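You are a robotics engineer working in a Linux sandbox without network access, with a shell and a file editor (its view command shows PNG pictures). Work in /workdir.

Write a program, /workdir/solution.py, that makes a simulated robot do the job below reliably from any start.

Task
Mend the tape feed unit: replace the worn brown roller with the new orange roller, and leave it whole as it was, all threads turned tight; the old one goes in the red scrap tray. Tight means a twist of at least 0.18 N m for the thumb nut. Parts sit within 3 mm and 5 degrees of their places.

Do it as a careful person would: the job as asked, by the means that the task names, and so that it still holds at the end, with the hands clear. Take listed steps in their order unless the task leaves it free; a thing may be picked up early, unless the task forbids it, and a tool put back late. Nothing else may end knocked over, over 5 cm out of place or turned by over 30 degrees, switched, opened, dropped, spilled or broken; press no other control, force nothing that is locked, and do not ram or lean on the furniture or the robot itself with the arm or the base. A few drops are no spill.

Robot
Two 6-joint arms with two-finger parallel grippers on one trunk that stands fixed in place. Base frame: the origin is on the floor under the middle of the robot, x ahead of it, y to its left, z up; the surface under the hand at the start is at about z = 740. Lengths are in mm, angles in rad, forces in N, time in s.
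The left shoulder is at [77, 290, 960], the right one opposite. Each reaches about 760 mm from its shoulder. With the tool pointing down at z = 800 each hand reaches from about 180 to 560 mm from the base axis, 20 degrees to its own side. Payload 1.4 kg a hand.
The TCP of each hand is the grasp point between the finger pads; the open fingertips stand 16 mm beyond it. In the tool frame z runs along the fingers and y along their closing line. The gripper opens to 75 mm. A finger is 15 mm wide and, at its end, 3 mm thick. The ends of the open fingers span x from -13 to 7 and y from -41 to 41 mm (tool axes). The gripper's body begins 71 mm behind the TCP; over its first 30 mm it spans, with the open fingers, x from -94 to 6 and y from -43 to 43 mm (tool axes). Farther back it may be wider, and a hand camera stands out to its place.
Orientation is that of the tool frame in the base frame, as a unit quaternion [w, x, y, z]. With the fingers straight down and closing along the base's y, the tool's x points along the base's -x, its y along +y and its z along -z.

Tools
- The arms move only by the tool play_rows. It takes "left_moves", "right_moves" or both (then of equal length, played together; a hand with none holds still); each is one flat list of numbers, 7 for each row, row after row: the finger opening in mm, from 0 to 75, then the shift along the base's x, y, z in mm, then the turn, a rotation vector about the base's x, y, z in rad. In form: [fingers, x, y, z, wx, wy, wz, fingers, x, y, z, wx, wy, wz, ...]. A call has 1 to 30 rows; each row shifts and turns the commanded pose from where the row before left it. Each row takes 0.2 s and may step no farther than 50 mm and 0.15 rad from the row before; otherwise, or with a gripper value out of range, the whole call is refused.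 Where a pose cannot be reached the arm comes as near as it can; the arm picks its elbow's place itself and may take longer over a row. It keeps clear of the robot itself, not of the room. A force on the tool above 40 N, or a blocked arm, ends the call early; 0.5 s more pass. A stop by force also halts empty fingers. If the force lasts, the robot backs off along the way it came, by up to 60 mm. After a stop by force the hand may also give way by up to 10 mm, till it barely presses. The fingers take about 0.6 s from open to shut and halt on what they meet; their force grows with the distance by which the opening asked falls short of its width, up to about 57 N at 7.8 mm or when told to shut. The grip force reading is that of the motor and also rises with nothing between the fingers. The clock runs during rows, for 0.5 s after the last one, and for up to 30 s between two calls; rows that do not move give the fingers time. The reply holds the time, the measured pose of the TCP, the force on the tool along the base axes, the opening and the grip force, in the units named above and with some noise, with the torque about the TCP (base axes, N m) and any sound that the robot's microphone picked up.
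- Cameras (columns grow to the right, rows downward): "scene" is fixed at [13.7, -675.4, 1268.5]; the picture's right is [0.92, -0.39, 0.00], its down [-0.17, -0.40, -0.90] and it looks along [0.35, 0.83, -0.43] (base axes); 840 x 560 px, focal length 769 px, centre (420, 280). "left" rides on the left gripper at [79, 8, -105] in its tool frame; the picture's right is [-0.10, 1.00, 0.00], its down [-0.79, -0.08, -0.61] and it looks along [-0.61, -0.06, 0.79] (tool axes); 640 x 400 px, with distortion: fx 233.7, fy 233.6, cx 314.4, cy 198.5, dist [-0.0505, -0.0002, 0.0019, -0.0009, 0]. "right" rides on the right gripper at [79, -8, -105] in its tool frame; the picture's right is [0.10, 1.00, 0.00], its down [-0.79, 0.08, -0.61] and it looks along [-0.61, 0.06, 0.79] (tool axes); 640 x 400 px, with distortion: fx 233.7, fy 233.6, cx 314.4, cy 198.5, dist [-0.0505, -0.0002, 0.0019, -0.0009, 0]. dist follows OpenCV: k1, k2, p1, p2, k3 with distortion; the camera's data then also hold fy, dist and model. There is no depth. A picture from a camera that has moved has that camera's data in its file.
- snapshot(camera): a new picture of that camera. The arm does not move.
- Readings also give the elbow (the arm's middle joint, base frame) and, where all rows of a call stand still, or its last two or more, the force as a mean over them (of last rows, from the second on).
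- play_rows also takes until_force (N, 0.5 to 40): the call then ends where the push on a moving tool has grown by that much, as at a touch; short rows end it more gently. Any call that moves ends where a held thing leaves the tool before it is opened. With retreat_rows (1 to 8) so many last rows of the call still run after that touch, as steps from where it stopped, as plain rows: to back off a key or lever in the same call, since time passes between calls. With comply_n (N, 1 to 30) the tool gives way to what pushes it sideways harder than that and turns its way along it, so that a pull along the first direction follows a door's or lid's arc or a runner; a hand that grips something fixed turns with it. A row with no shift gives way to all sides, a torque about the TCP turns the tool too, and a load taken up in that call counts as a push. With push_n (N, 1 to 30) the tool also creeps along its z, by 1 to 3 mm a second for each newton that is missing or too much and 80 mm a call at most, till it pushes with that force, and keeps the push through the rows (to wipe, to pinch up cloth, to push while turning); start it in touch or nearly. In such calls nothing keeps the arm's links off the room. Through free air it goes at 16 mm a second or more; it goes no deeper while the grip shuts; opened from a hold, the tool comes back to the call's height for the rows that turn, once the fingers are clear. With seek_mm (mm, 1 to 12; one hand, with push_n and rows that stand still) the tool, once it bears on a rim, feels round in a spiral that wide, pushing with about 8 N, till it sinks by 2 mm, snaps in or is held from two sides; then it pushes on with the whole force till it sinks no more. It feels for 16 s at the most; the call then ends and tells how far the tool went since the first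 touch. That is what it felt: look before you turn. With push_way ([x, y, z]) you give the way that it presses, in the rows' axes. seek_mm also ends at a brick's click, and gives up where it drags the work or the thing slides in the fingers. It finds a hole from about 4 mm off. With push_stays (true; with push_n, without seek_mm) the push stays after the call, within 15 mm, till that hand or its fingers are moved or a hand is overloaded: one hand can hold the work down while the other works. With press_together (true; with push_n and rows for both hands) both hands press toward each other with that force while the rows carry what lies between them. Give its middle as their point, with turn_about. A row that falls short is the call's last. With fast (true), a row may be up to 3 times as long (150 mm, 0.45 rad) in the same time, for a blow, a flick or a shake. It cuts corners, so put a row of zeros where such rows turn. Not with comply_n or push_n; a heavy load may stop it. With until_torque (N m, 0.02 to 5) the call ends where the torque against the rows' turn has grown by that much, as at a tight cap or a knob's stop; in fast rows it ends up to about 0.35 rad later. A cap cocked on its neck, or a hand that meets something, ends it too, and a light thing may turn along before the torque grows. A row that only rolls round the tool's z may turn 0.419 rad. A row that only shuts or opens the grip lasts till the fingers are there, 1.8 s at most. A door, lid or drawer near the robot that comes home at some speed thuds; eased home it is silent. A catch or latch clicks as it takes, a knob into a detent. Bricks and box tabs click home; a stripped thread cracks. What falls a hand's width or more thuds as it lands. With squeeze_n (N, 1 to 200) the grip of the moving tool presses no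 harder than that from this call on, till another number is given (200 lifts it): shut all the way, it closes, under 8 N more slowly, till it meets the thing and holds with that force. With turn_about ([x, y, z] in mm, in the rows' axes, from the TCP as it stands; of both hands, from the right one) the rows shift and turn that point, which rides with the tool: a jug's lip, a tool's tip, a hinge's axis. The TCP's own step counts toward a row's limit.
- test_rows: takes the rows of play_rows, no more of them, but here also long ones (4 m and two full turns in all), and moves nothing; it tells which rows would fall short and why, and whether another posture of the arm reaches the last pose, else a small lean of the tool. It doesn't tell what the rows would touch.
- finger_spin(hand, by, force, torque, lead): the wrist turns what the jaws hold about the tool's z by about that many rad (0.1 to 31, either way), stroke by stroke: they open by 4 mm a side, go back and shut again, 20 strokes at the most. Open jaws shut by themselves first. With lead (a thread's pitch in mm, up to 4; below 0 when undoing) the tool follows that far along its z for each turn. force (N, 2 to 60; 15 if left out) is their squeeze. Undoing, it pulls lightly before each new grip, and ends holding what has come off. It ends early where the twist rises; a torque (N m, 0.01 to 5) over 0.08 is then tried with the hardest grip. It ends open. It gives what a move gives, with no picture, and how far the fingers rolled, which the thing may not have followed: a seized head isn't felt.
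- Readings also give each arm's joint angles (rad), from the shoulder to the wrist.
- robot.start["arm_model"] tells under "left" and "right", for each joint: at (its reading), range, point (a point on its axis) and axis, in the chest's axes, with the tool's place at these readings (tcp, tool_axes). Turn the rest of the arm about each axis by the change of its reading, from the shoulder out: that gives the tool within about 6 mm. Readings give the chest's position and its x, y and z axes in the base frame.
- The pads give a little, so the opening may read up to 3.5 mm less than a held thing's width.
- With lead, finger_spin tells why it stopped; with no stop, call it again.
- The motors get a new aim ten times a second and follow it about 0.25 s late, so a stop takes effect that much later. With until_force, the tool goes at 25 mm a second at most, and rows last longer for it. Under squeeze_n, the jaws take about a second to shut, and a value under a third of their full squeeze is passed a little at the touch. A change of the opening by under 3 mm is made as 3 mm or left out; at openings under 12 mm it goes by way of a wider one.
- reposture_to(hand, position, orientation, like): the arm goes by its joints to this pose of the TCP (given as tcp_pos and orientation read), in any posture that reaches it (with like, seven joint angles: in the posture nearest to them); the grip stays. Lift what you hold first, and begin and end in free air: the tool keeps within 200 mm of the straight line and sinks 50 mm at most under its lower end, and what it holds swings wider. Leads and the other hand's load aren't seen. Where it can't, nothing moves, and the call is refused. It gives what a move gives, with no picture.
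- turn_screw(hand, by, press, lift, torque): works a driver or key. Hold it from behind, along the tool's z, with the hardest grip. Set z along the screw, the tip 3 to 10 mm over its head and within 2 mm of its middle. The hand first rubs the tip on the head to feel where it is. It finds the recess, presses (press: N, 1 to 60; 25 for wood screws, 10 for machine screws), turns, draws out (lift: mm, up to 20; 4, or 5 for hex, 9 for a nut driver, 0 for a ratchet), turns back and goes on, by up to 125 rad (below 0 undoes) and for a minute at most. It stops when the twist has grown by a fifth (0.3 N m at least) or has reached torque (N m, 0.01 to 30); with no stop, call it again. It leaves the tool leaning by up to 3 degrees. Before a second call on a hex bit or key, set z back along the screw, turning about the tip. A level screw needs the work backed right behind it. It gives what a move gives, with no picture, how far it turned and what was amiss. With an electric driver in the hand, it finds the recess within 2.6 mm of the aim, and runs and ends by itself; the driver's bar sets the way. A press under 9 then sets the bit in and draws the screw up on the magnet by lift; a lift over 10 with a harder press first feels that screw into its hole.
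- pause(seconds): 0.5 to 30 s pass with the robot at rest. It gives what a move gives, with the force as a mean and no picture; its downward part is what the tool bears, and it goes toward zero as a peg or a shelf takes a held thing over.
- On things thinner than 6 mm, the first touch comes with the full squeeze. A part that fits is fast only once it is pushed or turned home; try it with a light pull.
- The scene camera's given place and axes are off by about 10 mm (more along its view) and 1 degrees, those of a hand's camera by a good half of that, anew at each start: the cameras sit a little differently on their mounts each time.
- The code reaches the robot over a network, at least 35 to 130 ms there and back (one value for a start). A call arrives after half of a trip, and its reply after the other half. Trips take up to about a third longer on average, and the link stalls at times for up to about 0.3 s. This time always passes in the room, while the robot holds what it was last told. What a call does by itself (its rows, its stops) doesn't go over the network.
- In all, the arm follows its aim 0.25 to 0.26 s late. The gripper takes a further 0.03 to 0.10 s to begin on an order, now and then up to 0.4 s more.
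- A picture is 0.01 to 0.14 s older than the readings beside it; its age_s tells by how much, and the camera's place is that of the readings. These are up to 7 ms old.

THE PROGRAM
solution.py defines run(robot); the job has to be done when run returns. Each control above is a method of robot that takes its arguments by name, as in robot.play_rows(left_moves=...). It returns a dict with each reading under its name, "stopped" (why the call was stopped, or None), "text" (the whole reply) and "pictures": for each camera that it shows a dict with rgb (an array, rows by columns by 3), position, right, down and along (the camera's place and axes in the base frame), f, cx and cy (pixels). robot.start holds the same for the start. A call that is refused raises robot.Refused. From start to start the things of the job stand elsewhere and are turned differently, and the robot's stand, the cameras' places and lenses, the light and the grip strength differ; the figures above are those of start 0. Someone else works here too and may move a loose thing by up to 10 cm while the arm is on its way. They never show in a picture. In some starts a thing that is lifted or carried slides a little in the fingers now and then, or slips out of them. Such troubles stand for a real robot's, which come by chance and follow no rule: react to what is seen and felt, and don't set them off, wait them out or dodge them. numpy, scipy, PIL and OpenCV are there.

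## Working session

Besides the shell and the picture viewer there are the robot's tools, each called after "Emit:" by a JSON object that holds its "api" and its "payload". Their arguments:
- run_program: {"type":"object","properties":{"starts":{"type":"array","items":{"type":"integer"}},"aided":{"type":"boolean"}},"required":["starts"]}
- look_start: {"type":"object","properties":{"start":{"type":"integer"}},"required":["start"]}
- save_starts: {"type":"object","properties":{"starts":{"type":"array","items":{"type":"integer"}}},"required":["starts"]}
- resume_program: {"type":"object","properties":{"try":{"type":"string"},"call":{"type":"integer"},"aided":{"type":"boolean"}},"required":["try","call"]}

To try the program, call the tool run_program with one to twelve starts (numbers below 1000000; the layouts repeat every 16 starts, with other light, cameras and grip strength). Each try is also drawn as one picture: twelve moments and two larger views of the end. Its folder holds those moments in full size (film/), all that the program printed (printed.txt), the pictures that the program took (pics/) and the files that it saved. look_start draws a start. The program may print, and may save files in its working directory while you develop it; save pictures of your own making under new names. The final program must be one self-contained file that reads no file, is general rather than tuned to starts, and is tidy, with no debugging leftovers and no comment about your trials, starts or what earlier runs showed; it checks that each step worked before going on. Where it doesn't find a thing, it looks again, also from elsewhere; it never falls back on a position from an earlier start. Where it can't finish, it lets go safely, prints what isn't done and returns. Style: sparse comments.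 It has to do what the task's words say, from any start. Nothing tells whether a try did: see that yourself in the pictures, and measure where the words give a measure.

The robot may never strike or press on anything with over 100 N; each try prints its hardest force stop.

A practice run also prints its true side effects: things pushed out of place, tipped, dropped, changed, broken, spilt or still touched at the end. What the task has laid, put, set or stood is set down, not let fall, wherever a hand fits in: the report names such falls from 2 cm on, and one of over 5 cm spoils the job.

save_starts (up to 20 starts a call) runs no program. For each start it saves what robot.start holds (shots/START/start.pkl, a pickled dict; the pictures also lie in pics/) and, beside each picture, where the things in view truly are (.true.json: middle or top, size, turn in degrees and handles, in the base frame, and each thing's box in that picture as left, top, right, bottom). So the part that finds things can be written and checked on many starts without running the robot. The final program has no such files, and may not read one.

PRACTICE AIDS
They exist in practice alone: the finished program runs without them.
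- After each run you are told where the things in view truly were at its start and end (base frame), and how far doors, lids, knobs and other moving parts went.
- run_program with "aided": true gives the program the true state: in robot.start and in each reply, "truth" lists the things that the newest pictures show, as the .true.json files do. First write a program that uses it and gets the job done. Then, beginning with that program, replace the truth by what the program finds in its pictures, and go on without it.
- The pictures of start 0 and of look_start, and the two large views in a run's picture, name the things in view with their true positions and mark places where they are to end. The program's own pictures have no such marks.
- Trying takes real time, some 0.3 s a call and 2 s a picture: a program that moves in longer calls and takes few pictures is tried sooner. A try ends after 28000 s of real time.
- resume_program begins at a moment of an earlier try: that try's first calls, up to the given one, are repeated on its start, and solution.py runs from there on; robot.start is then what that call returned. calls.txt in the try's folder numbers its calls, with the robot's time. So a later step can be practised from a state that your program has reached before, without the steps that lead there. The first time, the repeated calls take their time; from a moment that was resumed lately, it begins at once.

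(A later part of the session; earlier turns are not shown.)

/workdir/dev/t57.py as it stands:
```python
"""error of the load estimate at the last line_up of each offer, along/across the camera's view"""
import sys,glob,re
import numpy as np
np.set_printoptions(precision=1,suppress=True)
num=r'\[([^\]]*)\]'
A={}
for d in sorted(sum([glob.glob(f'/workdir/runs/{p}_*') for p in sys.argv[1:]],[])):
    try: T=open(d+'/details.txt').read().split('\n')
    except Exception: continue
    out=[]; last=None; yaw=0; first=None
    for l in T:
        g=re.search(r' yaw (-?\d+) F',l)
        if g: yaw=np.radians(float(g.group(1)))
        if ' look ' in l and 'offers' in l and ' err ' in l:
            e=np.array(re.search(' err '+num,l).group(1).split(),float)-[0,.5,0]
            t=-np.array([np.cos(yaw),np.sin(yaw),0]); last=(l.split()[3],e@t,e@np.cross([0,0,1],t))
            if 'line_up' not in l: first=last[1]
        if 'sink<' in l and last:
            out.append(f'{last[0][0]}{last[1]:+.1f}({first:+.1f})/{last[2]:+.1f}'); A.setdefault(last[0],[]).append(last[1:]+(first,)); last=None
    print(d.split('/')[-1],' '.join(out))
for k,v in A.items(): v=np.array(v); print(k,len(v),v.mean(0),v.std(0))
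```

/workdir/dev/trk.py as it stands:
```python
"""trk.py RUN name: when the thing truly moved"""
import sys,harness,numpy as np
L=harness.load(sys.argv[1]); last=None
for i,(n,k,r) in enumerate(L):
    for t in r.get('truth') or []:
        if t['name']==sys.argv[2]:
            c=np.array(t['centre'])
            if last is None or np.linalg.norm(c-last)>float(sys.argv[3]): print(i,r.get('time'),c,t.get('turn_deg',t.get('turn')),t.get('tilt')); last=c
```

```bash
cd /workdir; awk '/Done: take the second/{p=1} p' runs/042_start136/details.txt | grep -v "sink<" | cut -c1-250 | head -48
```

```text
Done: take the second thumb nut off.
#95 186.3 r move<travel pad [424.7 -85.2 867.9] yaw 90 F [1.  0.2 1. ] tq -0.04 g 40.3  
#96 look look_at_unit<reach_in<pick unit 1.00(0.99)/0.46 sighted True shift [ 3.  -1.4  2.7] [ 2.  -0.7 -1.6]
#97 187.5 r move<reach_in pad [424.8 -84.5 837.9] yaw 90 F [-1.3  0.6  0.6] tq 0.0 g 40.3  
#98 look look_at_unit<reach_in<pick unit 1.00(0.99)/0.45 sighted True shift [ 2.9 -0.4  2.8] [ 1.8 -0.7 -1.4]
#99 188.7 r move<reach_in pad [424.  -85.4 818.4] yaw 90 F [-1.5 -0.1  2.2] tq -0.04 g 40.3  
#100 190.3 r shut<pick pad [424.4 -85.3 816.6] yaw 90 F [-4.5 -2.1  0.5] tq 0.0 g 25.8  
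#101 192.4 r pull<pick pad [424.8 -86.  838.6] yaw 90 F [ 1.1  0.2 -3.8] tq 0.0 g 25.8  
#102 193.4 r move<pick pad [425.1 -86.5 861. ] yaw 90 F [-1.1  0.5 -3.2] tq -0.01 g 25.8  
#103 195.8 r move<travel pad [404.9  91.4 872.7] yaw 91 F [ 2.8  3.1 -2.8] tq 0.04 g 25.8  row 9 (row 9: joint 4 at its end (1 is at the shoulder); short by 20.0 mm and 0.0 rad)
Trying again: the right hand fell short.
#104 196.6 r move<recover pad [405.1  91.9 871.5] yaw 91 F [ 3.2  4.  -2.6] tq 0.06 g 25.8  
#105 198.8 r move<travel pad [402.6  98.7 876.6] yaw 90 F [ 1.9  2.4 -3.6] tq 0.1 g 25.8  row 8 (row 8: joint 4 at its end (1 is at the shoulder); short by 20.0 mm and 0.0 rad)
Trying again: the right hand fell short.
#106 199.5 r move<recover pad [401.7  97.8 876.4] yaw 90 F [ 3.2  2.6 -1.3] tq 0.02 g 25.8  
#107 200.3 r move<travel pad [402.5  98.3 875.1] yaw 90 F [ 4.1  3.7 -2.1] tq 0.06 g 25.8  row 1 (row 1: the arm can't take that pose from this posture; short by 16.0 mm and 0.0 rad)
Trying again: the right hand fell short.
#108 201.1 r move<recover pad [402.5  98.3 875.1] yaw 90 F [ 3.6  2.8 -0.1] tq 0.09 g 25.8  
#109 201.9 r move<travel pad [402.4  99.  873.6] yaw 90 F [ 4.6  5.6 -2.4] tq 0.05 g 25.8  row 1 (row 1: the arm can't take that pose from this posture; short by 16.0 mm and 0.0 rad)
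Trying again: the right hand fell short.
#110 202.7 r move<recover pad [402.6  99.  873.3] yaw 90 F [ 2.2  2.9 -1.8] tq 0.04 g 25.8  
#111 203.9 r move<travel pad [404.8 101.3 874.7] yaw 90 F [-3.1 -3.2 -0.5] tq 0.0 g 25.8  row 1 (row 1: the arm can't take that pose from this posture; short by 14.0 mm and 0.017 rad)
Trying again: the right hand fell short.
#112 204.7 r move<recover pad [404.7 101.2 874.8] yaw 90 F [-2.1 -3.6  0.9] tq 0.01 g 25.8  
#113 205.4 r move<travel pad [403.7 100.3 872.8] yaw 90 F [2.  0.4 0.1] tq 0.02 g 25.8  row 1 (row 1: the arm can't take that pose from this posture; short by 13.0 mm and 0.017 rad)
Trying again: the right hand fell short.
#114 206.2 r move<recover pad [403.7 100.3 872.7] yaw 90 F [ 1.2  0.3 -1.2] tq 0.02 g 25.8  
#115 207.0 r move<travel pad [402.9 100.5 872. ] yaw 90 F [ 1.1  0.4 -0.3] tq -0.01 g 25.8  row 1 (row 1: the arm can't take that pose from this posture; short by 12.0 mm and 0.017 rad)
Trying again: the right hand fell short.
#116 207.8 r move<recover pad [402.9 100.5 871.9] yaw 90 F [1.2 0.7 0.1] tq 0.02 g 25.8  
#117 208.6 r move<travel pad [402.8  99.8 868.7] yaw 90 F [ 1.3  2.5 -1. ] tq 0.02 g 25.8  row 1 (row 1: the arm can't take that pose from this posture; short by 13.0 mm and 0.0 rad)
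Trying again: the right hand fell short.
Stopped, because too many setbacks. Not done: take the bridge off; tell which roller is the worn one; put the worn roller in the scrap tray; put the orange roller on; put the bridge back; screw the first thumb nut tight; screw the second thumb nut ti
#118 209.4 r move<travel pad [402.6  99.8 865.7] yaw 90 F [ 4.2  3.4 -2.1] tq 0.01 g 25.8  row 1 (row 1: the arm can't take that pose from this posture; short by 12.0 mm and 0.0 rad)
While withdrawing: the right hand fell short.
#150 234.6 r release<let_go pad [403.2 101.5 753. ] yaw 90 F [-3.6 -4.  -0.3] tq -0.01 g 40.7  
#151 235.9 r move<travel pad [402.2 101.1 863.1] yaw 90 F [ 1.8  3.6 -0.5] tq 0.02 g 40.7  
#152 239.7 r move<travel pad [ 304.7 -378.2  974. ] yaw -0 F [ 1.9 -1.   0.9] tq -0.04 g 40.7  
wall 401.076504945755
```

```bash
cd /workdir; grep -n -B7 -A3 "40 N\|above 40\|force on the tool was" runs/042_start143/details.txt | cut -c1-220 | head -30; grep -n "stopped" runs/042_start143/details.txt | cut -c1-220; echo; python dev/trk.py 042_start142 "red scrap tray" 1; awk '/Done: tell/{p=1} /Done: put the worn/{p=0} p' runs/042_start142/details.txt | cut -c1-200
```

```text
77-#70 143.4 l unscrew<take_off pad [372.5 128.9 837.4] yaw 79 F [ -4.6   7.9 -11.4] tq -0.06 g 24.7  
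78-#71 145.0 l pull<comes_free pad [372.3 130.4 837.3] yaw 80 F [-0.5  0.1 -5.1] tq 0.02 g 24.7 stopped in row 3 (left hand): the force on the tool changed by as much as was asked; the commanded pose now li 
79-#72 148.4 l shut<unscrew pad [373.5 122.8 838.1] yaw -134 F [-4.8  1.9  1.4] tq 0.0 g 24.7  
80-#73 150.8 l unscrew<take_off pad [372.6 128.6 840.7] yaw 80 F [ -8.    7.2 -10.6] tq -0.05 g 24.5  
81-#74 152.3 l pull<comes_free pad [372.2 130.2 840.5] yaw 80 F [-0.1  0.1 -4.9] tq -0.01 g 24.5 stopped in row 4 (left hand): the force on the tool changed by as much as was asked; the commanded pose now li 
82-#75 155.7 l shut<unscrew pad [373.  122.1 837.8] yaw -135 F [-3.3  1.7 -0.8] tq 0.0 g 24.2  
83-#76 158.1 l unscrew<take_off pad [372.8 128.6 840.5] yaw 80 F [ -5.6   6.6 -13.7] tq -0.02 g 24.2  
84:#77 159.5 l pull<comes_free pad [372.1 130.  840.3] yaw 80 F [-0.8  0.3 -7.1] tq -0.03 g 24.2 stopped in row 3 (left hand): the force on the tool passed its limit at 40 N (the readings are from after the  
85-#78 162.9 l shut<unscrew pad [373.9 123.  838.9] yaw -135 F [-3.   2.1  0.1] tq 0.01 g 24.2  
86-#79 165.3 l unscrew<take_off pad [372.7 127.6 841.9] yaw 80 F [ -5.9   6.1 -13. ] tq -0.07 g 24.0  
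87-#80 166.9 l pull<comes_free pad [372.2 129.  841.5] yaw 80 F [ 0.9 -0.9 -3.7] tq -0.03 g 24.0 stopped in row 4 (left hand): the force on the tool changed by as much as was asked; the commanded pose now li 
78:#71 145.0 l pull<comes_free pad [372.3 130.4 837.3] yaw 80 F [-0.5  0.1 -5.1] tq 0.02 g 24.7 stopped in row 3 (left hand): the force on the tool changed by as much as was asked; the commanded pose now li 
81:#74 152.3 l pull<comes_free pad [372.2 130.2 840.5] yaw 80 F [-0.1  0.1 -4.9] tq -0.01 g 24.5 stopped in row 4 (left hand): the force on the tool changed by as much as was asked; the commanded pose now li 
84:#77 159.5 l pull<comes_free pad [372.1 130.  840.3] yaw 80 F [-0.8  0.3 -7.1] tq -0.03 g 24.2 stopped in row 3 (left hand): the force on the tool passed its limit at 40 N (the readings are from after the  
87:#80 166.9 l pull<comes_free pad [372.2 129.  841.5] yaw 80 F [ 0.9 -0.9 -3.7] tq -0.03 g 24.0 stopped in row 4 (left hand): the force on the tool changed by as much as was asked; the commanded pose now li 
90:#83 174.3 l pull<comes_free pad [372.2 130.2 842.2] yaw 80 F [ 0.5  0.4 -5.8] tq 0.04 g 24.2 stopped in row 4 (left hand): the force on the tool changed by as much as was asked; the commanded pose now li 
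263:#235 350.7 r pull<comes_free pad [372.2  -5.2 837.8] yaw -69 F [ 1.1  0.7 -1.5] tq 0.0 g 24.7 stopped in row 5 (right hand): the force on the tool changed by as much as was asked; the commanded pose now l 
289:#260 421.6 r run_down<screw_on pad [372.4  -5.  832.1] yaw -65 F [5.3 4.5 1.8] tq -0.12 g 24.2 stopped in row 10 (right hand): the torque grew by the amount asked; the commanded pose is now the measured on 
329:#296 472.2 l pull<comes_free pad [378.6 118.5 836.6] yaw -140 F [ 0.7 -0.8 -2.3] tq -0.02 g 24.7 stopped in row 5 (left hand): the force on the tool changed by as much as was asked; the commanded pose now li 
360:#325 549.2 l run_down<screw_on pad [377.3 120.6 827.9] yaw 60 F [-3.5  2.9 -3. ] tq -0.24 g 24.7 stopped in row 3 (left hand): the torque grew by the amount asked; the commanded pose is now the measured one 

0 0.0 [517. 313. 757.] None 0
153 266.4 [523. 315. 757.] None 0
Done: tell which roller is the worn one.
#134 245.6 l move<travel pad [464.1  35.1 866.3] yaw -90 F [-6.3  4.2 -0.9] tq -0.04 g 45.6  
#135 look look_at_unit<reach_in<pick unit 1.00(0.99)/0.55 sighted True shift [-1.9  3.4 -1.1] [ 1.5 -0.5 -1.8]
#136 246.7 l move<reach_in pad [463.7  36.2 812.2] yaw -90 F [ 0.  -0.6  2. ] tq -0.05 g 45.6  
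#137 look look_at_unit<reach_in<pick unit 0.91(0.91)/0.65 sighted True shift [-2.5  3.3  0.8] [ 1.7 -0.7 -1.8]
#138 248.1 l move<reach_in pad [464.2  34.9 792. ] yaw -90 F [0.1 0.3 1.3] tq -0.06 g 45.6  
#139 249.5 l shut<pick pad [464.4  35.2 790. ] yaw -90 F [ 5.3 -4.   0.6] tq -0.03 g 31.1  
#140 252.7 l pull<pick pad [464.4  35.5 832.2] yaw -90 F [ 1.8 -1.5 -3.3] tq -0.02 g 31.1  
#141 253.7 l move<pick pad [464.7  34.1 863.1] yaw -90 F [-6.6  4.5 -2. ] tq -0.07 g 31.1  
#142 256.3 l move<travel pad [517.2 333.9 865. ] yaw -75 F [-6.9 -0.4 -1.3] tq 0.03 g 31.1  
#143 look find<scrap roll 0.57(0.57)/0.62 roll 0.62(0.53)/0.65 sighted False shift [-2.5  3.3  0.8] [ 1.7 -0.7 -1.8] grasp [0. 0. 0.] [0. 0. 0.] load [ 52.3 314.5  74.2] -164.7 err [ 1.3  0.9 -2.8] ti
     spot scrap tray True tray 1.00(0.98)/0.78 [ 53.3 303.1 -41.1] err [ 3.3  3.6 -0.6] tilt 0/0
#144 258.4 l move<set_down pad [518.1 323.  767.2] yaw -75 F [ 0.2 -1.3  1.9] tq -0.03 g 31.1  
#145 259.1 l sink<set_down pad [517.4 323.5 763.3] yaw -75 F [-0.8 -0.4  1.8] tq -0.03 g 31.1  
#146 259.9 l sink<set_down pad [516.6 323.4 759.6] yaw -75 F [-5.6 -1.   0.6] tq 0.01 g 31.1  
#147 260.7 l sink<set_down pad [517.7 323.8 757. ] yaw -75 F [-0.8  0.7  1. ] tq -0.01 g 31.1  
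#148 261.5 l sink<set_down pad [516.8 323.8 754.3] yaw -75 F [-0.3  0.5  1.2] tq -0.01 g 31.1  
#149 262.2 l sink<set_down pad [516.7 323.3 751.6] yaw -75 F [-1.7  0.1  4.6] tq -0.02 g 31.1  
#150 263.0 l sink<set_down pad [516.7 323.9 751.2] yaw -75 F [-5.5  0.3  7.1] tq -0.01 g 31.1  
#151 263.8 l sink<set_down pad [516.5 323.9 749.9] yaw -75 F [ 0.9 -0.1 12.9] tq -0.04 g 31.1  
#152 264.6 l sink<set_down pad [516.7 324.4 750.8] yaw -75 F [-3.9 -1.3  9.8] tq 0.02 g 31.1  
#153 266.4 l release<set_down pad [516.6 324.  752.5] yaw -75 F [-0.3  0.1  0.8] tq -0.03 g 46.1  
#154 267.8 l move<set_down pad [513.2 325.3 862.4] yaw -75 F [ 0.8  0.8 -2.3] tq 0.0 g 46.1  
#155 look scrap  sighted False shift [-2.5  3.3  0.8] [ 1.7 -0.7 -1.8]
     spot scrap tray True tray 0.98(0.97)/0.93 [ 59.2 306.5 -39.9] err [3.2 5.  0.6] tilt 0/0
```

```bash
cd /workdir; for s in 144 145 146 147; do echo == $s; grep -n -B4 -A7 "^Trying" runs/042_start$s/details.txt | grep -v "sink<" | cut -c1-230; done; python dev/t57.py 042
```

```text
== 144
201-#180 298.1 l move<travel pad [278.  -32.8 866.3] yaw -90 F [-2.5  4.5 -1.1] tq -0.06 g 25.5  
202-#181 look offers<put_on brid 0.98(0.91)/0.79 unit 1.00(0.99)/0.57 sighted True shift [-4.4  8.6 -2.1] [-0.   0.6  0.7] grasp [-1.1 -0.   6.1] [-0.3  1.6 -0.1] load [-86.2  -2.9  73.3] 179.9 err [-0.2  0.5 -0.7] tilt 1/1
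203-#182 299.8 l move<travel pad [365.1 -28.3 865.8] yaw -90 F [-4.2  3.7 -1.8] tq 0.06 g 25.5  
204-#183 look look_at_unit<offers<put_on brid 0.78(0.74)/0.79 brid 0.78(0.74)/0.79 unit 1.00(1.00)/0.59 sighted True shift [-3.4  8.1 -0.8] [0.  0.7 0.9] grasp [-1.1 -0.1  6.1] [-0.3  1.6 -0.2] load [ 2.7  1.3 75.2] -179.5 err [-0
205:Trying again: the bridge has slid in the fingers.
206-#184 300.8 l move<recover pad [366.6 -27.4 867.1] yaw -90 F [-2.6  1.8 -1.4] tq 0.0 g 25.5  
207-#185 302.7 l move<travel pad [274.6  63.4 863.7] yaw -90 F [ 1.7 -0.9 -0.5] tq 0.01 g 25.5  
208-#186 look park<recover brid 1.00(0.96)/0.79 unit 0.88(0.82)/0.93 unit 0.88(0.83)/0.93 sighted True shift [-7.3  8.2  2.4] [0.3 0.1 1.2] grasp [-1.2 -0.   6.2] [-0.5  1.5 -0.1] load [-91.4  94.   74.9] -179.7 err [-2.4  0.5  2.
209-#187 305.5 l move<set_down pad [228.6  61.1 761.5] yaw -90 F [-1.  -0.8  2. ] tq -0.03 g 25.5  
== 145
120-#111 217.1 l shut<pick pad [458.1  12.4 817.1] yaw -90 F [-7.3  3.7  0.2] tq 0.03 g 25.8  
121-#112 219.2 l pull<pick pad [458.8  12.7 838.8] yaw -90 F [-6.5  3.6 -2.3] tq 0.03 g 25.8  
122-#113 220.2 l move<pick pad [457.9  12.9 860.7] yaw -90 F [ 1.4 -1.5 -1.4] tq -0.01 g 25.8  
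123-#114 221.9 l move<travel pad [420.8 165.9 863.4] yaw -90 F [ 0.7 -0.5 -1.6] tq 0.08 g 4.8 stopped in row 6 (left hand): the held thing left the tool; the commanded pose is now the measured one 
124:Trying again: the bridge slipped out of the fingers.
125-#115 223.1 l release<recover pad [420.9 166.3 863.1] yaw -90 F [ 0.4 -0.8  0.5] tq 0.01 g 41.5  
126-#116 223.8 l move<recover pad [421.1 166.3 864.4] yaw -90 F [-1.3  0.2 -2. ] tq -0.01 g 41.5  
127-#117 look find<recover unit 0.77(0.68)/0.90 unit 0.77(0.73)/0.90 sighted True shift [-9.   4.2 -6. ] [-1.7  0.6  1.9]
128-     spot bridge True [16] brid 1.00(0.96)/1.00 brid 1.00(0.95)/1.00 brid 1.00(0.94)/1.00 [-62.5 111.3 -47.3] err [ 0.5 -4.2 -7.3] tilt 0/180
129-Done: take the bridge off.
130-#118 224.9 l move<travel pad [423.4 161.9 864.6] yaw -90 F [-2.2  0.9 -1.3] tq -0.03 g 41.5  
131-#119 226.5 l move<travel pad [458.6  27.9 867.3] yaw -90 F [-7.3  4.2  0.1] tq -0.04 g 45.6  
== 146
113-#104 208.8 l shut<pick pad [356.4  69.2 816.8] yaw -90 F [ 1.4 -0.7  1.9] tq 0.0 g 25.8  
114-#105 211.1 l pull<pick pad [355.6  69.5 838.7] yaw -90 F [ 0.4 -0.8 -2.5] tq 0.0 g 25.8  
115-#106 212.1 l move<pick pad [354.6  70.  862.7] yaw -90 F [ 0.9 -0.4 -3.2] tq -0.01 g 25.8  
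116-#107 214.5 l move<travel pad [345.6 193.8 864.8] yaw -90 F [ 0.1  0.1 -0.3] tq -0.01 g 0.0 stopped in row 4 (left hand): the held thing left the tool; the commanded pose is now the measured one 
117:Trying again: the bridge slipped out of the fingers.
118-#108 215.8 l release<recover pad [346.1 193.3 865. ] yaw -90 F [ 1.4 -1.1 -0.1] tq 0.03 g 41.0  
119-#109 216.6 l move<recover pad [346.1 193.3 864.9] yaw -90 F [-0.4  0.6 -0.3] tq 0.0 g 41.0  
120-#110 look find<recover unit 0.57(0.52)/0.85 unit 0.58(0.54)/0.85 sighted False shift [-8.5  7.  -0.4] [2.3 0.7 1.6]
121-     spot bridge True [16] brid 1.00(0.96)/1.00 brid 0.96(0.81)/0.90 brid 0.96(0.79)/0.90 [-28.3  62.4  -1.5] err [ 0.7  1.9 -1.5] tilt 0/0
122-#111 220.3 l move<travel pad [327.8 132.5 920.7] yaw -0 F [ 2.7 -2.1  0.9] tq -0.03 g 41.0  
123-#112 look look_closer<recover unit 0.72(0.69)/1.00 unit 0.72(0.72)/1.00 sighted True shift [-10.3   7.8  -1.6] [0.9 0.3 1.4]
124-     spot bridge True [16] brid 1.00(0.96)/1.00 brid 0.99(0.94)/1.00 brid 0.99(0.94)/1.00 [-28.5  60.1  -2. ] err [ 0.5 -0.4 -2. ] tilt 0/0
== 147
204-#183 282.8 l move<close_in pad [309.7  99.4 754.6] yaw -89 F [-0.9  0.4  2.4] tq 0.01 g 41.0  
205-#184 284.1 l move<close_in pad [309.4 100.5 745.7] yaw -89 F [ 0.  -0.7  6.2] tq -0.02 g 40.8  
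206-#185 285.3 l shut<pick pad [309.9 100.2 745.8] yaw -89 F [-0.5  0.5  4.4] tq 0.03 g 25.7  
207-#186 286.9 l move<pick pad [309.2 100.1 841.2] yaw -89 F [-0.8  0.4 -2.1] tq 0.03 g 0.0 stopped in row 5 (left hand): the held thing left the tool; the commanded pose is now the measured one 
208:Trying again: the bridge slipped out of the fingers.
209-#187 288.1 l release<recover pad [309.2 100.2 841. ] yaw -89 F [ 0.   1.1 -0.1] tq -0.01 g 40.8  
210-#188 289.1 l move<recover pad [309.  101.5 863.6] yaw -89 F [ 0.  -0.5 -2.2] tq 0.03 g 40.8  
211-#189 look find<recover  sighted False shift [-11.1 -11.    4. ] [-0.4 -4.8  5.6]
212-     spot bridge True [16] brid 1.00(0.96)/1.00 brid 1.00(0.96)/0.90 brid 1.00(0.94)/0.90 [-66.7 187.  -41.4] err [-0.7 -5.5 -1.4] tilt 0/0
213-#190 290.4 l move<travel pad [303.2 100.3 865.1] yaw -81 F [ 4.4 -1.8  0.6] tq -0.04 g 40.8  
214-#191 look find<close_in<pick  sighted False shift [-11.1 -11.    4. ] [-0.4 -4.8  5.6]
215-     spot bridge True [16] brid 1.00(0.96)/0.82 brid 1.00(0.96)/0.85 brid 1.00(0.96)/0.82 [-67.9 187.8 -41.2] err [-1.9 -4.7 -1.2] tilt 0/0
042_start136 
042_start137 r+0.8(+0.8)/-0.1 b-0.2(+0.8)/-0.6 n-1.7(-1.0)/-0.4 n-1.0(-0.8)/+0.2
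042_start138 r+0.1(+1.0)/-0.1 b+0.4(+0.5)/+0.0 n-1.7(-2.8)/-0.5 n+0.7(+0.3)/+0.8
042_start139 r-0.2(+0.5)/-0.5 b-0.9(-0.4)/+0.8 n-1.9(-1.3)/-0.5 n-2.2(-0.7)/+1.0
042_start140 r+0.8(+0.8)/-0.3 b-0.3(-0.2)/-0.8 n-0.9(-1.1)/-0.3 n+0.8(+0.7)/+0.1
042_start141 r+0.8(+0.8)/-0.2 b+0.3(+0.5)/+0.2 n-1.8(-2.5)/+0.3 n-1.0(-0.3)/+0.4
042_start142 r-0.8(-0.0)/+0.2 b-0.3(-0.7)/+0.3 n-2.1(-0.9)/+0.2 n+0.5(+0.8)/+0.7
042_start143 r+0.3(+1.0)/-0.5 b-0.2(+1.0)/+0.9 n-1.1(-0.6)/-0.5 n-2.0(-0.5)/+0.4
042_start144 r-0.3(-1.2)/+0.8 b-0.7(-0.7)/+0.3 b-0.8(-0.8)/+0.6 n-0.4(-1.1)/-0.3 n-0.7(-1.0)/+0.8
042_start145 r-0.4(-1.0)/+0.9 b-0.5(-0.7)/+0.8 n-0.8(-0.3)/-0.0 n-1.2(-1.1)/+0.9
042_start146 r-0.6(+0.5)/+0.9 b-0.1(-0.4)/+0.3 n-0.5(-0.5)/-0.3 n-2.2(-1.7)/+1.0
042_start147 r-0.8(-0.6)/+0.7 b-0.5(+0.0)/+0.7 n-1.1(-1.1)/-0.5 n-0.7(-0.1)/-0.0
roll 11 [-0.   0.2  0.2] [0.6 0.5 0.8]
brid 12 [-0.3  0.3 -0.1] [0.4 0.5 0.6]
nut 22 [-1.   0.2 -0.8] [0.9 0.5 0.8]
```

```bash
cd /workdir; wc -l dev/main.py; cat solution.py; grep -n "def \|^class " dev/main.py
```

```text
1602 dev/main.py
import sys; sys.path.insert(0,'/workdir/dev')
import harness
def run(robot): harness.go(robot)
31:class Setback(Exception):
35:class Impasse(Exception):
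41:def turn(w):
45:def rotvec(R):
49:def pose(p=(0, 0, 0), R=np.eye(3)):
55:def upright(p, yaw=0.0):
59:def inv(T):
63:def apply(T, X):
67:def raised(T, dz):
71:def yaw_of(T):
75:def level(T):
79:def wrap(angle):
83:def apart(A, B):
87:def angle(A, B):
91:def grid(*axes):
95:def hand_pose(point, yaw, lean=LEAN):
101:def aloft(T):
106:def tool_pose(part, grasp, T, yaw):
112:def box_gap(X, box):
119:def behind(eye, X, low, high):
125:def between(box, eye, X):
133:def cell_value(field, X):
141:def line(a, b, n, margin=None):
147:def join(pieces):
151:def circle(r, z, at=(0, 0), n=24, sense=1):
157:def drum(eye, r, z0, z1, n=60):
169:def clear_of(eye, piece, r, z0, z1):
178:def face(eye, r, height, n, sense=1):
185:def block(eye, a, b, z0, z1, n=30, margin=0.05):
191:def fingers_outline(opening):
200:class Thing:
204:    def __init__(self, name):
210:    def loose_outlines(self):
213:    def box(self):
217:    def corners(self):
220:    def footing(self):
224:    def stands(self):
227:    def resting(self, R):
231:    def ways_to_rest(self):
235:    def has_tint(self, view, T):
240:    def stamp(self, yaw, margin):
251:class Unit(Thing):
255:    def outline(self, eye):
280:class Tray(Thing):
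284:    def outline(self, eye):
288:class Part(Thing):
293:    def __init__(self, name, tints=None):
298:    def on_edge(self):
301:    def span(self, grasp):
304:    def upright_lean(self, grasp):
309:    def grip_pose(self, yaw, lean, along=0.0, across=0.0):
321:class Bridge(Part):
326:    def outline(self, eye):
332:    def holes(self, eye):
337:class BridgeOnEdge(Thing):
340:    def outline(self, eye):
344:class Roller(Part):
348:    def outline(self, eye, layer='warm'):
351:    def loose_outlines(self):
355:class Nut(Part):
361:    def outline(self, eye):
364:    def whole_outline(self, eye):
370:    def loose_outlines(self):
376:class Fit:
379:    def __init__(self, pose, match=0.0, main=0.0, seen=0.0, strain=0.0):
383:class View:
386:    def __init__(self, picture, gains=(1, 1, 1)):
398:    def project(self, X):
407:    def cover(self, mask, X, hull=True):
414:    def hide_hand(self, tool, opening):
422:    def pixel(image, u):
426:    def shown(self, u, mask):
429:    def normals(self, T, X, D):
435:    def edges(self, layer, u, n, reach):
449:    def best_shift(self, outline, T, shifts, mask):
458:    def fit(self, outline, A, B, spread, shifts=None, reaches=(5, 3, 2, 2), mask=None, swell=0.2, within=0.8):
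465:        def place(x):
468:        def miss(x):
491:    def from_above(self, z, mask):
496:    def dark_spots(self):
505:    def rows_of_holes(self, near, count=4):
531:    def green(self, u):
535:    def tint(self, T, X):
544:    def blobs(self, thing, z, mask, on_green, count=6):
568:class Arm:
571:    def __init__(self, start, name):
578:    def forward(self, q):
587:    def solve(self, T):
604:def camera_pose(picture):
609:def hand_points(opening):
619:class Hand:
622:    def __init__(self, robot, name):
633:    def note(self, reply):
640:    def to_true(self, T):
644:    def to_reading(self, T):
648:    def pose(self):
651:    def correct(self, T):
654:    def margin(self, poses):
657:    def unwound(self, yaw):
661:    def calibrate(self, view):
672:    def picture(self):
677:    def play(self, steps, **options):
699:    def way(self, goals, step, turn_step=0.135):
709:    def move(self, *goals, step=35, opening=None):
721:    def route(self, goal):
729:    def travel(self, goal, opening=None):
737:    def sink(self, depth, step=3.0, give=3.5):
748:    def pull(self, height, force):
755:    def comes_free(self):
758:    def rest(self):
762:    def prepare(self, part):
765:    def span(self):
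768:    def barely_holds(self):
771:    def load_pose(self):
774:    def pose_for(self, T, yaw):
777:    def shut(self, before=(), squeeze=None):
786:    def release(self):
791:    def arc(self, T, start, end, rise=0.0):
799:class Job:
800:    def __init__(self, robot):
810:    def other(self, hand):
813:    def nearest_hand(self, thing):
818:    def look(self, hand):
833:    def sight(self, hand, view):
845:    def check_load(self, hand, view):
856:    def look_at_unit(self, hand):
862:    def spot_unit(self, hand, view):
880:    def lay_out(self, reading, tool_on_unit):
890:    def seat(self, part, y, z, entry):
894:    def unit_boxes(self):
903:    def masked(self, view, boxes):
909:    def levels(self, thing):
917:    def footings(self, view, thing):
931:    def fits_at(self, view, thing, footing):
949:    def spot_bridge(self, view):
968:    def spot_bridge_on_edge(self, view):
979:    def spot(self, view, thing):
1007:    def spot_at_home(self, view, part):
1016:    def lift_on_pin(self, view, part):
1024:    def viewpoints(self, hand, around=None):
1037:    def find(self, hand, thing, view=None):
1050:    def look_closer(self, hand, part):
1056:    def map_table(self, view):
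1067:    def survey(self):
1083:    def take_stock(self, view):
1091:    def loose_parts(self):
1094:    def obstacles(self, but=()):
1099:    def hidden_share(self, hand, part, poses):
1105:    def rate(self, hand, part, poses, but=(), seated=False, shut=False):
1123:    def best_grip(self, hand, part, T, but=(), grasp=None):
1135:    def any_grip(self, part):
1150:    def free_places(self, hand, taker):
1172:    def swing(self, hand, nut):
1180:    def nut_hand(self, nut):
1186:    def best_hand(self, part, goal, but=()):
1188:        def merit(hand):
1200:    def reach_in(self, hand, T, yaw):
1210:    def grip_for(self, hand, part, T, but=()):
1216:    def close_in(self, hand, part, yaw, lean=LEAN, along=0.0, across=0.0):
1220:        def as_thought():
1244:    def pick(self, hand, part, yaw, *grip):
1261:    def fetch(self, hand, part):
1271:    def shift(self, part, taker=None):
1282:    def plan_nudge(self, part):
1290:        def gaps(shift):
1305:    def nudge(self, part):
1324:    def set_down(self, hand, T, yaw):
1331:    def park(self, hand, taker=None):
1341:    def is_bare(self, view, part, T):
1352:    def line_up(self, hand, T, yaw):
1362:    def offers(self, hand, yaw):
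1380:    def load_lift(self, hand):
1386:    def take_off(self, part, floor=TABLE):
1397:    def unscrew(self, nut):
1419:    def tell_rollers_apart(self):
1432:    def scrap(self):
1452:    def worn_in_tray(self, view):
1461:    def put_on(self, part):
1484:    def screw_on(self, nut):
1504:    def nut_lift(self, view, nut):
1511:    def run_down(self, hand, nut, low, high):
1528:    def tighten(self, hand, nut, high):
1543:    def recover(self):
1556:    def attempt(self, step):
1566:    def withdraw(self):
1567:        def let_go():
1580:    def run(self):
1601:def run(robot):
```

```bash
cd /workdir; sed -n 1,40p dev/main.py; sed -n 600,830p dev/main.py
```

```text
"""Mends the tape feed unit: nuts off, bridge off, rollers swapped, bridge on, nuts tight.

Lengths are in mm, angles in rad. Poses are 4 x 4 matrices. Things are found by fitting their outlines
to the hand cameras' pictures; the unit also serves as the landmark that corrects the arms' readings.
"""
from itertools import permutations, product

import cv2
import numpy as np
from scipy.ndimage import distance_transform_edt, gaussian_filter1d
from scipy.spatial.transform import Rotation

UP = np.array([0.0, 0.0, 1.0])
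TABLE = 740.0
PLATE = TABLE + 40
TRAVEL, CLOSE = PLATE + 85, 28.0
STUD, STUD_TOP, AXLE, AXLE_TOP = 62.0, 47.0, 16.5, 37.0
BRIDGE_SEAT, NUT_SEAT, THREAD_START, PITCH = 30.0, 38.0, 44.0, 1.0

LEAN = np.radians(-15)
PAD, TIP = np.array([-1.0, 0.0, 11.0]), 17.0
WRIST = np.array([-44.0, 0.0, -130.0])
FINGER = np.array([(6.1, 21.95, -45.8), (6.1, 14.2, -27.4), (5.9, 7.45, -10.5), (5.75, 2.65, 16.8),
                   (5.05, 0.15, 16.9), (-5.25, 0.05, 16.5), (-18.0, 0.05, 2.2), (-49.7, 2.15, -33.1)])
FINGER_GREY = (0.99, 1.0, 0.95)
ARROW = [(-22.05, -2.35), (-22.05, 2.35), (-34.9, 2.35), (-34.9, 5.9), (-46.1, 0), (-34.9, -5.9), (-34.9, -2.35)]
BLOOM = {'white': 0.55, 'pale': 0.3}
CELL = 2.5


class Setback(Exception):
    """A step did not work, but may when tried again."""


class Impasse(Exception):
    """The job cannot be finished."""


# Geometry

        margin = np.minimum(q - self.range[:, 0], self.range[:, 1] - q).min(1)
        return q, np.where(np.linalg.norm(error, axis=1) < 2e-3, margin, -1)


def camera_pose(picture):
    axes = np.array([picture['right'], picture['down'], picture['along']]).T
    return pose(picture['position'], Rotation.from_matrix(axes).as_matrix())


def hand_points(opening):
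    """Points on the fingers, the body and the camera, in the tool's frame."""
    edge = np.vstack([line(a, b, 5, 0)[0] for a, b in zip(FINGER[:-1], FINGER[1:])])
    outer = np.c_[edge[:, 0], np.interp(edge[:, 2], FINGER[:4, 2], FINGER[:4, 1]), edge[:, 2]]
    finger = np.vstack([edge, outer, grid([6, -25, -55], [31], [-55, -72])]) + [0, opening / 2, 0]
    body = grid([-94, -75, -55], [-43, -20, 0, 20, 43], [-50, -100])
    camera, wrist = grid([40, 70, 100], [-28, 0, 28], [-85, -120]), grid([-80, -10], [-35, 35], [-140, -180])
    return np.vstack([finger, finger * [1, -1, 1], body, camera, wrist])


class Hand:
    """All poses given and taken are true ones; shift and tilt lead from the arm's readings to those."""

    def __init__(self, robot, name):
        self.robot, self.name, self.side = robot, name, 1 if name == 'left' else -1
        self.arm = Arm(robot.start, name)
        self.shift, self.tilt = np.zeros(3), np.eye(3)
        self.note(robot.start)
        self.aim, self.opening = self.reading, float(np.clip(self.width, 0, 75))
        self.mount = inv(camera_pose(robot.start['pictures'][name])) @ self.reading
        self.tool, self.gains, self.short, self.barred = None, None, False, []
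        self.part, self.grasp, self.holding = None, None, False
        self.rest_pose = hand_pose(np.array([300, 380 * self.side, 970]), 0, 0)

    def note(self, reply):
        w, x, y, z = reply[self.name + '_orientation']
        self.reading = pose(reply[self.name + '_tcp_pos'], Rotation.from_quat([x, y, z, w]).as_matrix())
        self.width = reply[self.name + '_grip_width']
        self.joints = np.array(reply[self.name + '_joint angles'])[self.arm.live]
        self.push, self.torque = reply[self.name + '_wrist_force'][2], reply[self.name + '_wrist_torque'][2]

    def to_true(self, T):
        R = self.tilt @ T[:3, :3]
        return pose(apply(T, WRIST) + self.shift - R @ WRIST, R)

    def to_reading(self, T):
        R = self.tilt.T @ T[:3, :3]
        return pose(apply(T, WRIST) - self.shift - R @ WRIST, R)

    def pose(self):
        return self.to_true(self.reading)

    def correct(self, T):
        self.shift, self.tilt = apply(T, WRIST) - apply(self.reading, WRIST), T[:3, :3] @ self.reading[:3, :3].T

    def margin(self, poses):
        return self.arm.solve(np.array([self.to_reading(T) for T in poses]))[1]

    def unwound(self, yaw):
        middle = -self.side * np.pi / 4
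        return middle + wrap(yaw - middle)

    def calibrate(self, view):
        """Finds the tool in the camera's frame from the open fingers, and the colour cast from their grey."""
        across = np.arange(-14, 14.1, 1.5)
        fit = view.fit(fingers_outline(self.width), np.eye(4), self.mount, [4, 4, 9, 0.007, 0.007, 0.007],
                       grid(across, across, np.arange(-24, 31, 3)), swell=0.3)
        if fit.match > 0.85:
            view.hide_hand(fit.pose, self.width)
            cast = view.rgb[cv2.erode(view.hidden, np.ones((15, 15))) > 0].mean(0) / FINGER_GREY
            self.tool, self.gains = fit.pose, cast[1] / cast
        return self.tool is not None

    def picture(self):
        picture = self.robot.snapshot(camera=self.name)['pictures'][self.name]
        self.reading = camera_pose(picture) @ self.mount
        return picture

    def play(self, steps, **options):
        """Plays (opening, pose) rows, where a pose of None stands still. Tells whether the call was stopped."""
        for first in range(0, len(steps), 30):
            rows, aim = [], self.aim
            for opening, T in steps[first:first + 30]:
                T = aim if T is None else self.to_reading(T)
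                rows += [opening, *(T[:3, 3] - aim[:3, 3]), *rotvec(T[:3, :3] @ aim[:3, :3].T)]
                aim = T
            try:
                reply = self.robot.play_rows(**{self.name + '_moves': [round(float(v), 5) for v in rows]}, **options)
            except self.robot.Refused as refusal:
                raise Setback(f'a move was refused ({refusal})') from None
            self.note(reply)
            self.short = any('out of reach' in key for key in reply)
            self.aim, self.opening = self.reading if reply['stopped'] or self.short else aim, opening
            if self.holding and (self.width < self.span() - 7 or 'left the tool' in (reply['stopped'] or '')):
                self.holding, self.part.pose, self.part.lost = False, self.load_pose(), True
                raise Setback(f'the {self.part.name} slipped out of the fingers')
            if reply['stopped'] or self.short:
                return bool(reply['stopped'])
        return False

    def way(self, goals, step, turn_step=0.135):
        A, poses = self.to_true(self.aim), []
        for B in goals:
            spin = (self.unwound(yaw_of(B)) - self.unwound(yaw_of(A))) * UP
            d, w = B[:3, 3] - A[:3, 3], rotvec(turn(-spin) @ B[:3, :3] @ A[:3, :3].T)
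            n = int(np.ceil(max(np.linalg.norm(d) / step, (abs(spin[2]) + np.linalg.norm(w)) / turn_step, 1e-9)))
            poses += [pose(A[:3, 3] + d * t, turn(spin * t) @ turn(w * t) @ A[:3, :3]) for t in np.arange(1, n + 1) / n]
            A = B
        return poses

    def move(self, *goals, step=35, opening=None):
        """A move through free air. The aim is drawn toward the reading, so that errors after stops die away."""
        opening = self.opening if opening is None else opening
        if self.play([(opening, T) for T in self.way(goals, step)]):
            raise Setback(f'the {self.name} hand met something')
        miss = np.linalg.norm(self.pose()[:3, 3] - goals[-1][:3, 3])
        if miss > 25 or self.short and (miss > 6 or angle(self.pose(), goals[-1]) > 0.1):
            self.barred.append(goals[-1])
            raise Setback(f'the {self.name} hand fell short')
        lag = self.reading[:3, 3] - self.aim[:3, 3], rotvec(self.reading[:3, :3] @ self.aim[:3, :3].T)
        self.aim = pose(self.aim[:3, 3] + 0.3 * lag[0], turn(0.3 * lag[1]) @ self.aim[:3, :3])

    def route(self, goal):
        """Straight to the goal where the arm can follow that line, else by its joints."""
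        if self.margin(self.way([goal], 35)).min() > 0.03:
            return [goal]
        end = self.arm.solve(self.to_reading(goal)[None])[0][0]
        points, turns, _, _ = self.arm.forward(np.linspace(self.joints, end, 9)[1:-1])
        return [aloft(self.to_true(pose(p, R))) for p, R in zip(points, turns)] + [goal]

    def travel(self, goal, opening=None):
        here = self.pose()
        if apart(here, goal) < 15 and abs(wrap(yaw_of(goal) - yaw_of(here))) < 0.3:
            return self.move(goal, opening=opening)
        if aloft(here)[2, 3] > here[2, 3] + 5:
            self.move(aloft(here))
        self.move(*self.route(aloft(goal)), goal, opening=opening)

    def sink(self, depth, step=3.0, give=3.5):
        """Goes down step by step till the hand bears on something, by its lag and its push. Tells whether it does."""
        start, push, aim = self.pose()[2, 3], self.push, self.to_true(self.aim)
        for d in np.arange(step, depth + step, step):
            stopped = self.play([(self.opening, raised(aim, -d))])
            sunk = start - self.pose()[2, 3]
            if stopped or d - sunk + (self.push - push) / 4 > give:
                self.play([(self.opening, raised(aim, -sunk - 1))])
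                return True
        return False

    def pull(self, height, force):
        """Goes up, and tells how far the hand has followed."""
        start, aim = self.pose()[2, 3], self.to_true(self.aim)
        goal = raised(aim, start + height - aim[2, 3])
        self.play([(self.opening, T) for T in self.way([goal], 3.5)], until_force=force)
        return self.pose()[2, 3] - start

    def comes_free(self):
        return self.pull(13, 22) > 5.5

    def rest(self):
        if apart(self.pose(), self.rest_pose) > 40:
            self.travel(self.rest_pose)

    def prepare(self, part):
        self.part, self.grasp = part, part.grasp

    def span(self):
        return self.part.span(self.grasp)

    def barely_holds(self):
        return apply(inv(self.grasp), PAD)[2] > self.part.height + 2.5

    def load_pose(self):
        return self.pose() @ self.grasp

    def pose_for(self, T, yaw):
        return tool_pose(self.part, self.grasp, T, yaw)

    def shut(self, before=(), squeeze=None):
        squeeze = self.part.squeeze if squeeze is None else squeeze
        stopped = self.play([*before, (0, None)], squeeze_n=squeeze, fast=bool(before))
        self.part.missed = self.width < 5
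        if stopped or abs(self.width - self.span()) > 4:
            self.release()
            self.part.lost, self.part.mounted = True, False
            raise Setback(f'the fingers missed the {self.part.name}')

    def release(self):
        if self.holding:
            self.holding, self.part.pose = False, self.load_pose()
        self.play([(self.part.opening, None)])

    def arc(self, T, start, end, rise=0.0):
        """Rows that turn the hand about the part at T."""
        n = int(np.ceil(abs(end - start) / 0.42))
        return [self.pose_for(raised(T, rise * t), start + (end - start) * t) for t in np.arange(1, n + 1) / n]


# The job

class Job:
    def __init__(self, robot):
        self.hands = [Hand(robot, 'left'), Hand(robot, 'right')]
        self.table, self.room = np.zeros(CELLS.shape[:2], bool), None
        self.unit, self.tray, self.bridge = Unit('tape feed unit'), Tray('scrap tray'), Bridge('bridge')
        self.new = Roller('orange roller', [(0.31, 0.15), (1.2, 0.7)])
        self.worn = Roller('worn roller', [(0.08, 0.08), (0.36, 0.4)])
        self.nuts = [Nut('thumb nut'), Nut('thumb nut')]
        self.parts = [self.new, self.worn, self.bridge, *self.nuts]
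        self.setbacks, self.dice = 0, np.random.default_rng(0)

    def other(self, hand):
        return self.hands[hand is self.hands[0]]

    def nearest_hand(self, thing):
        return min(self.hands, key=lambda hand: apart(hand.pose(), thing.pose))

    # Seeing

    def look(self, hand):
        """Takes a picture, and sets the hand's pose and the place of its load right by it."""
        picture = hand.picture()
        if hand.tool is None and not hand.calibrate(View(picture)):
            return None
        view = View(picture, hand.gains)
        view.hide_hand(hand.tool, hand.width)
        if hand.holding:
            self.check_load(hand, view)
            view.cover(view.hidden, apply(hand.tool @ hand.grasp, hand.part.corners()))
        if self.unit.pose is not None and apart(hand.pose(), self.unit.pose) < 175:
            view.sighted = self.sight(hand, view)
        view.place = hand.pose() @ inv(hand.tool)
```

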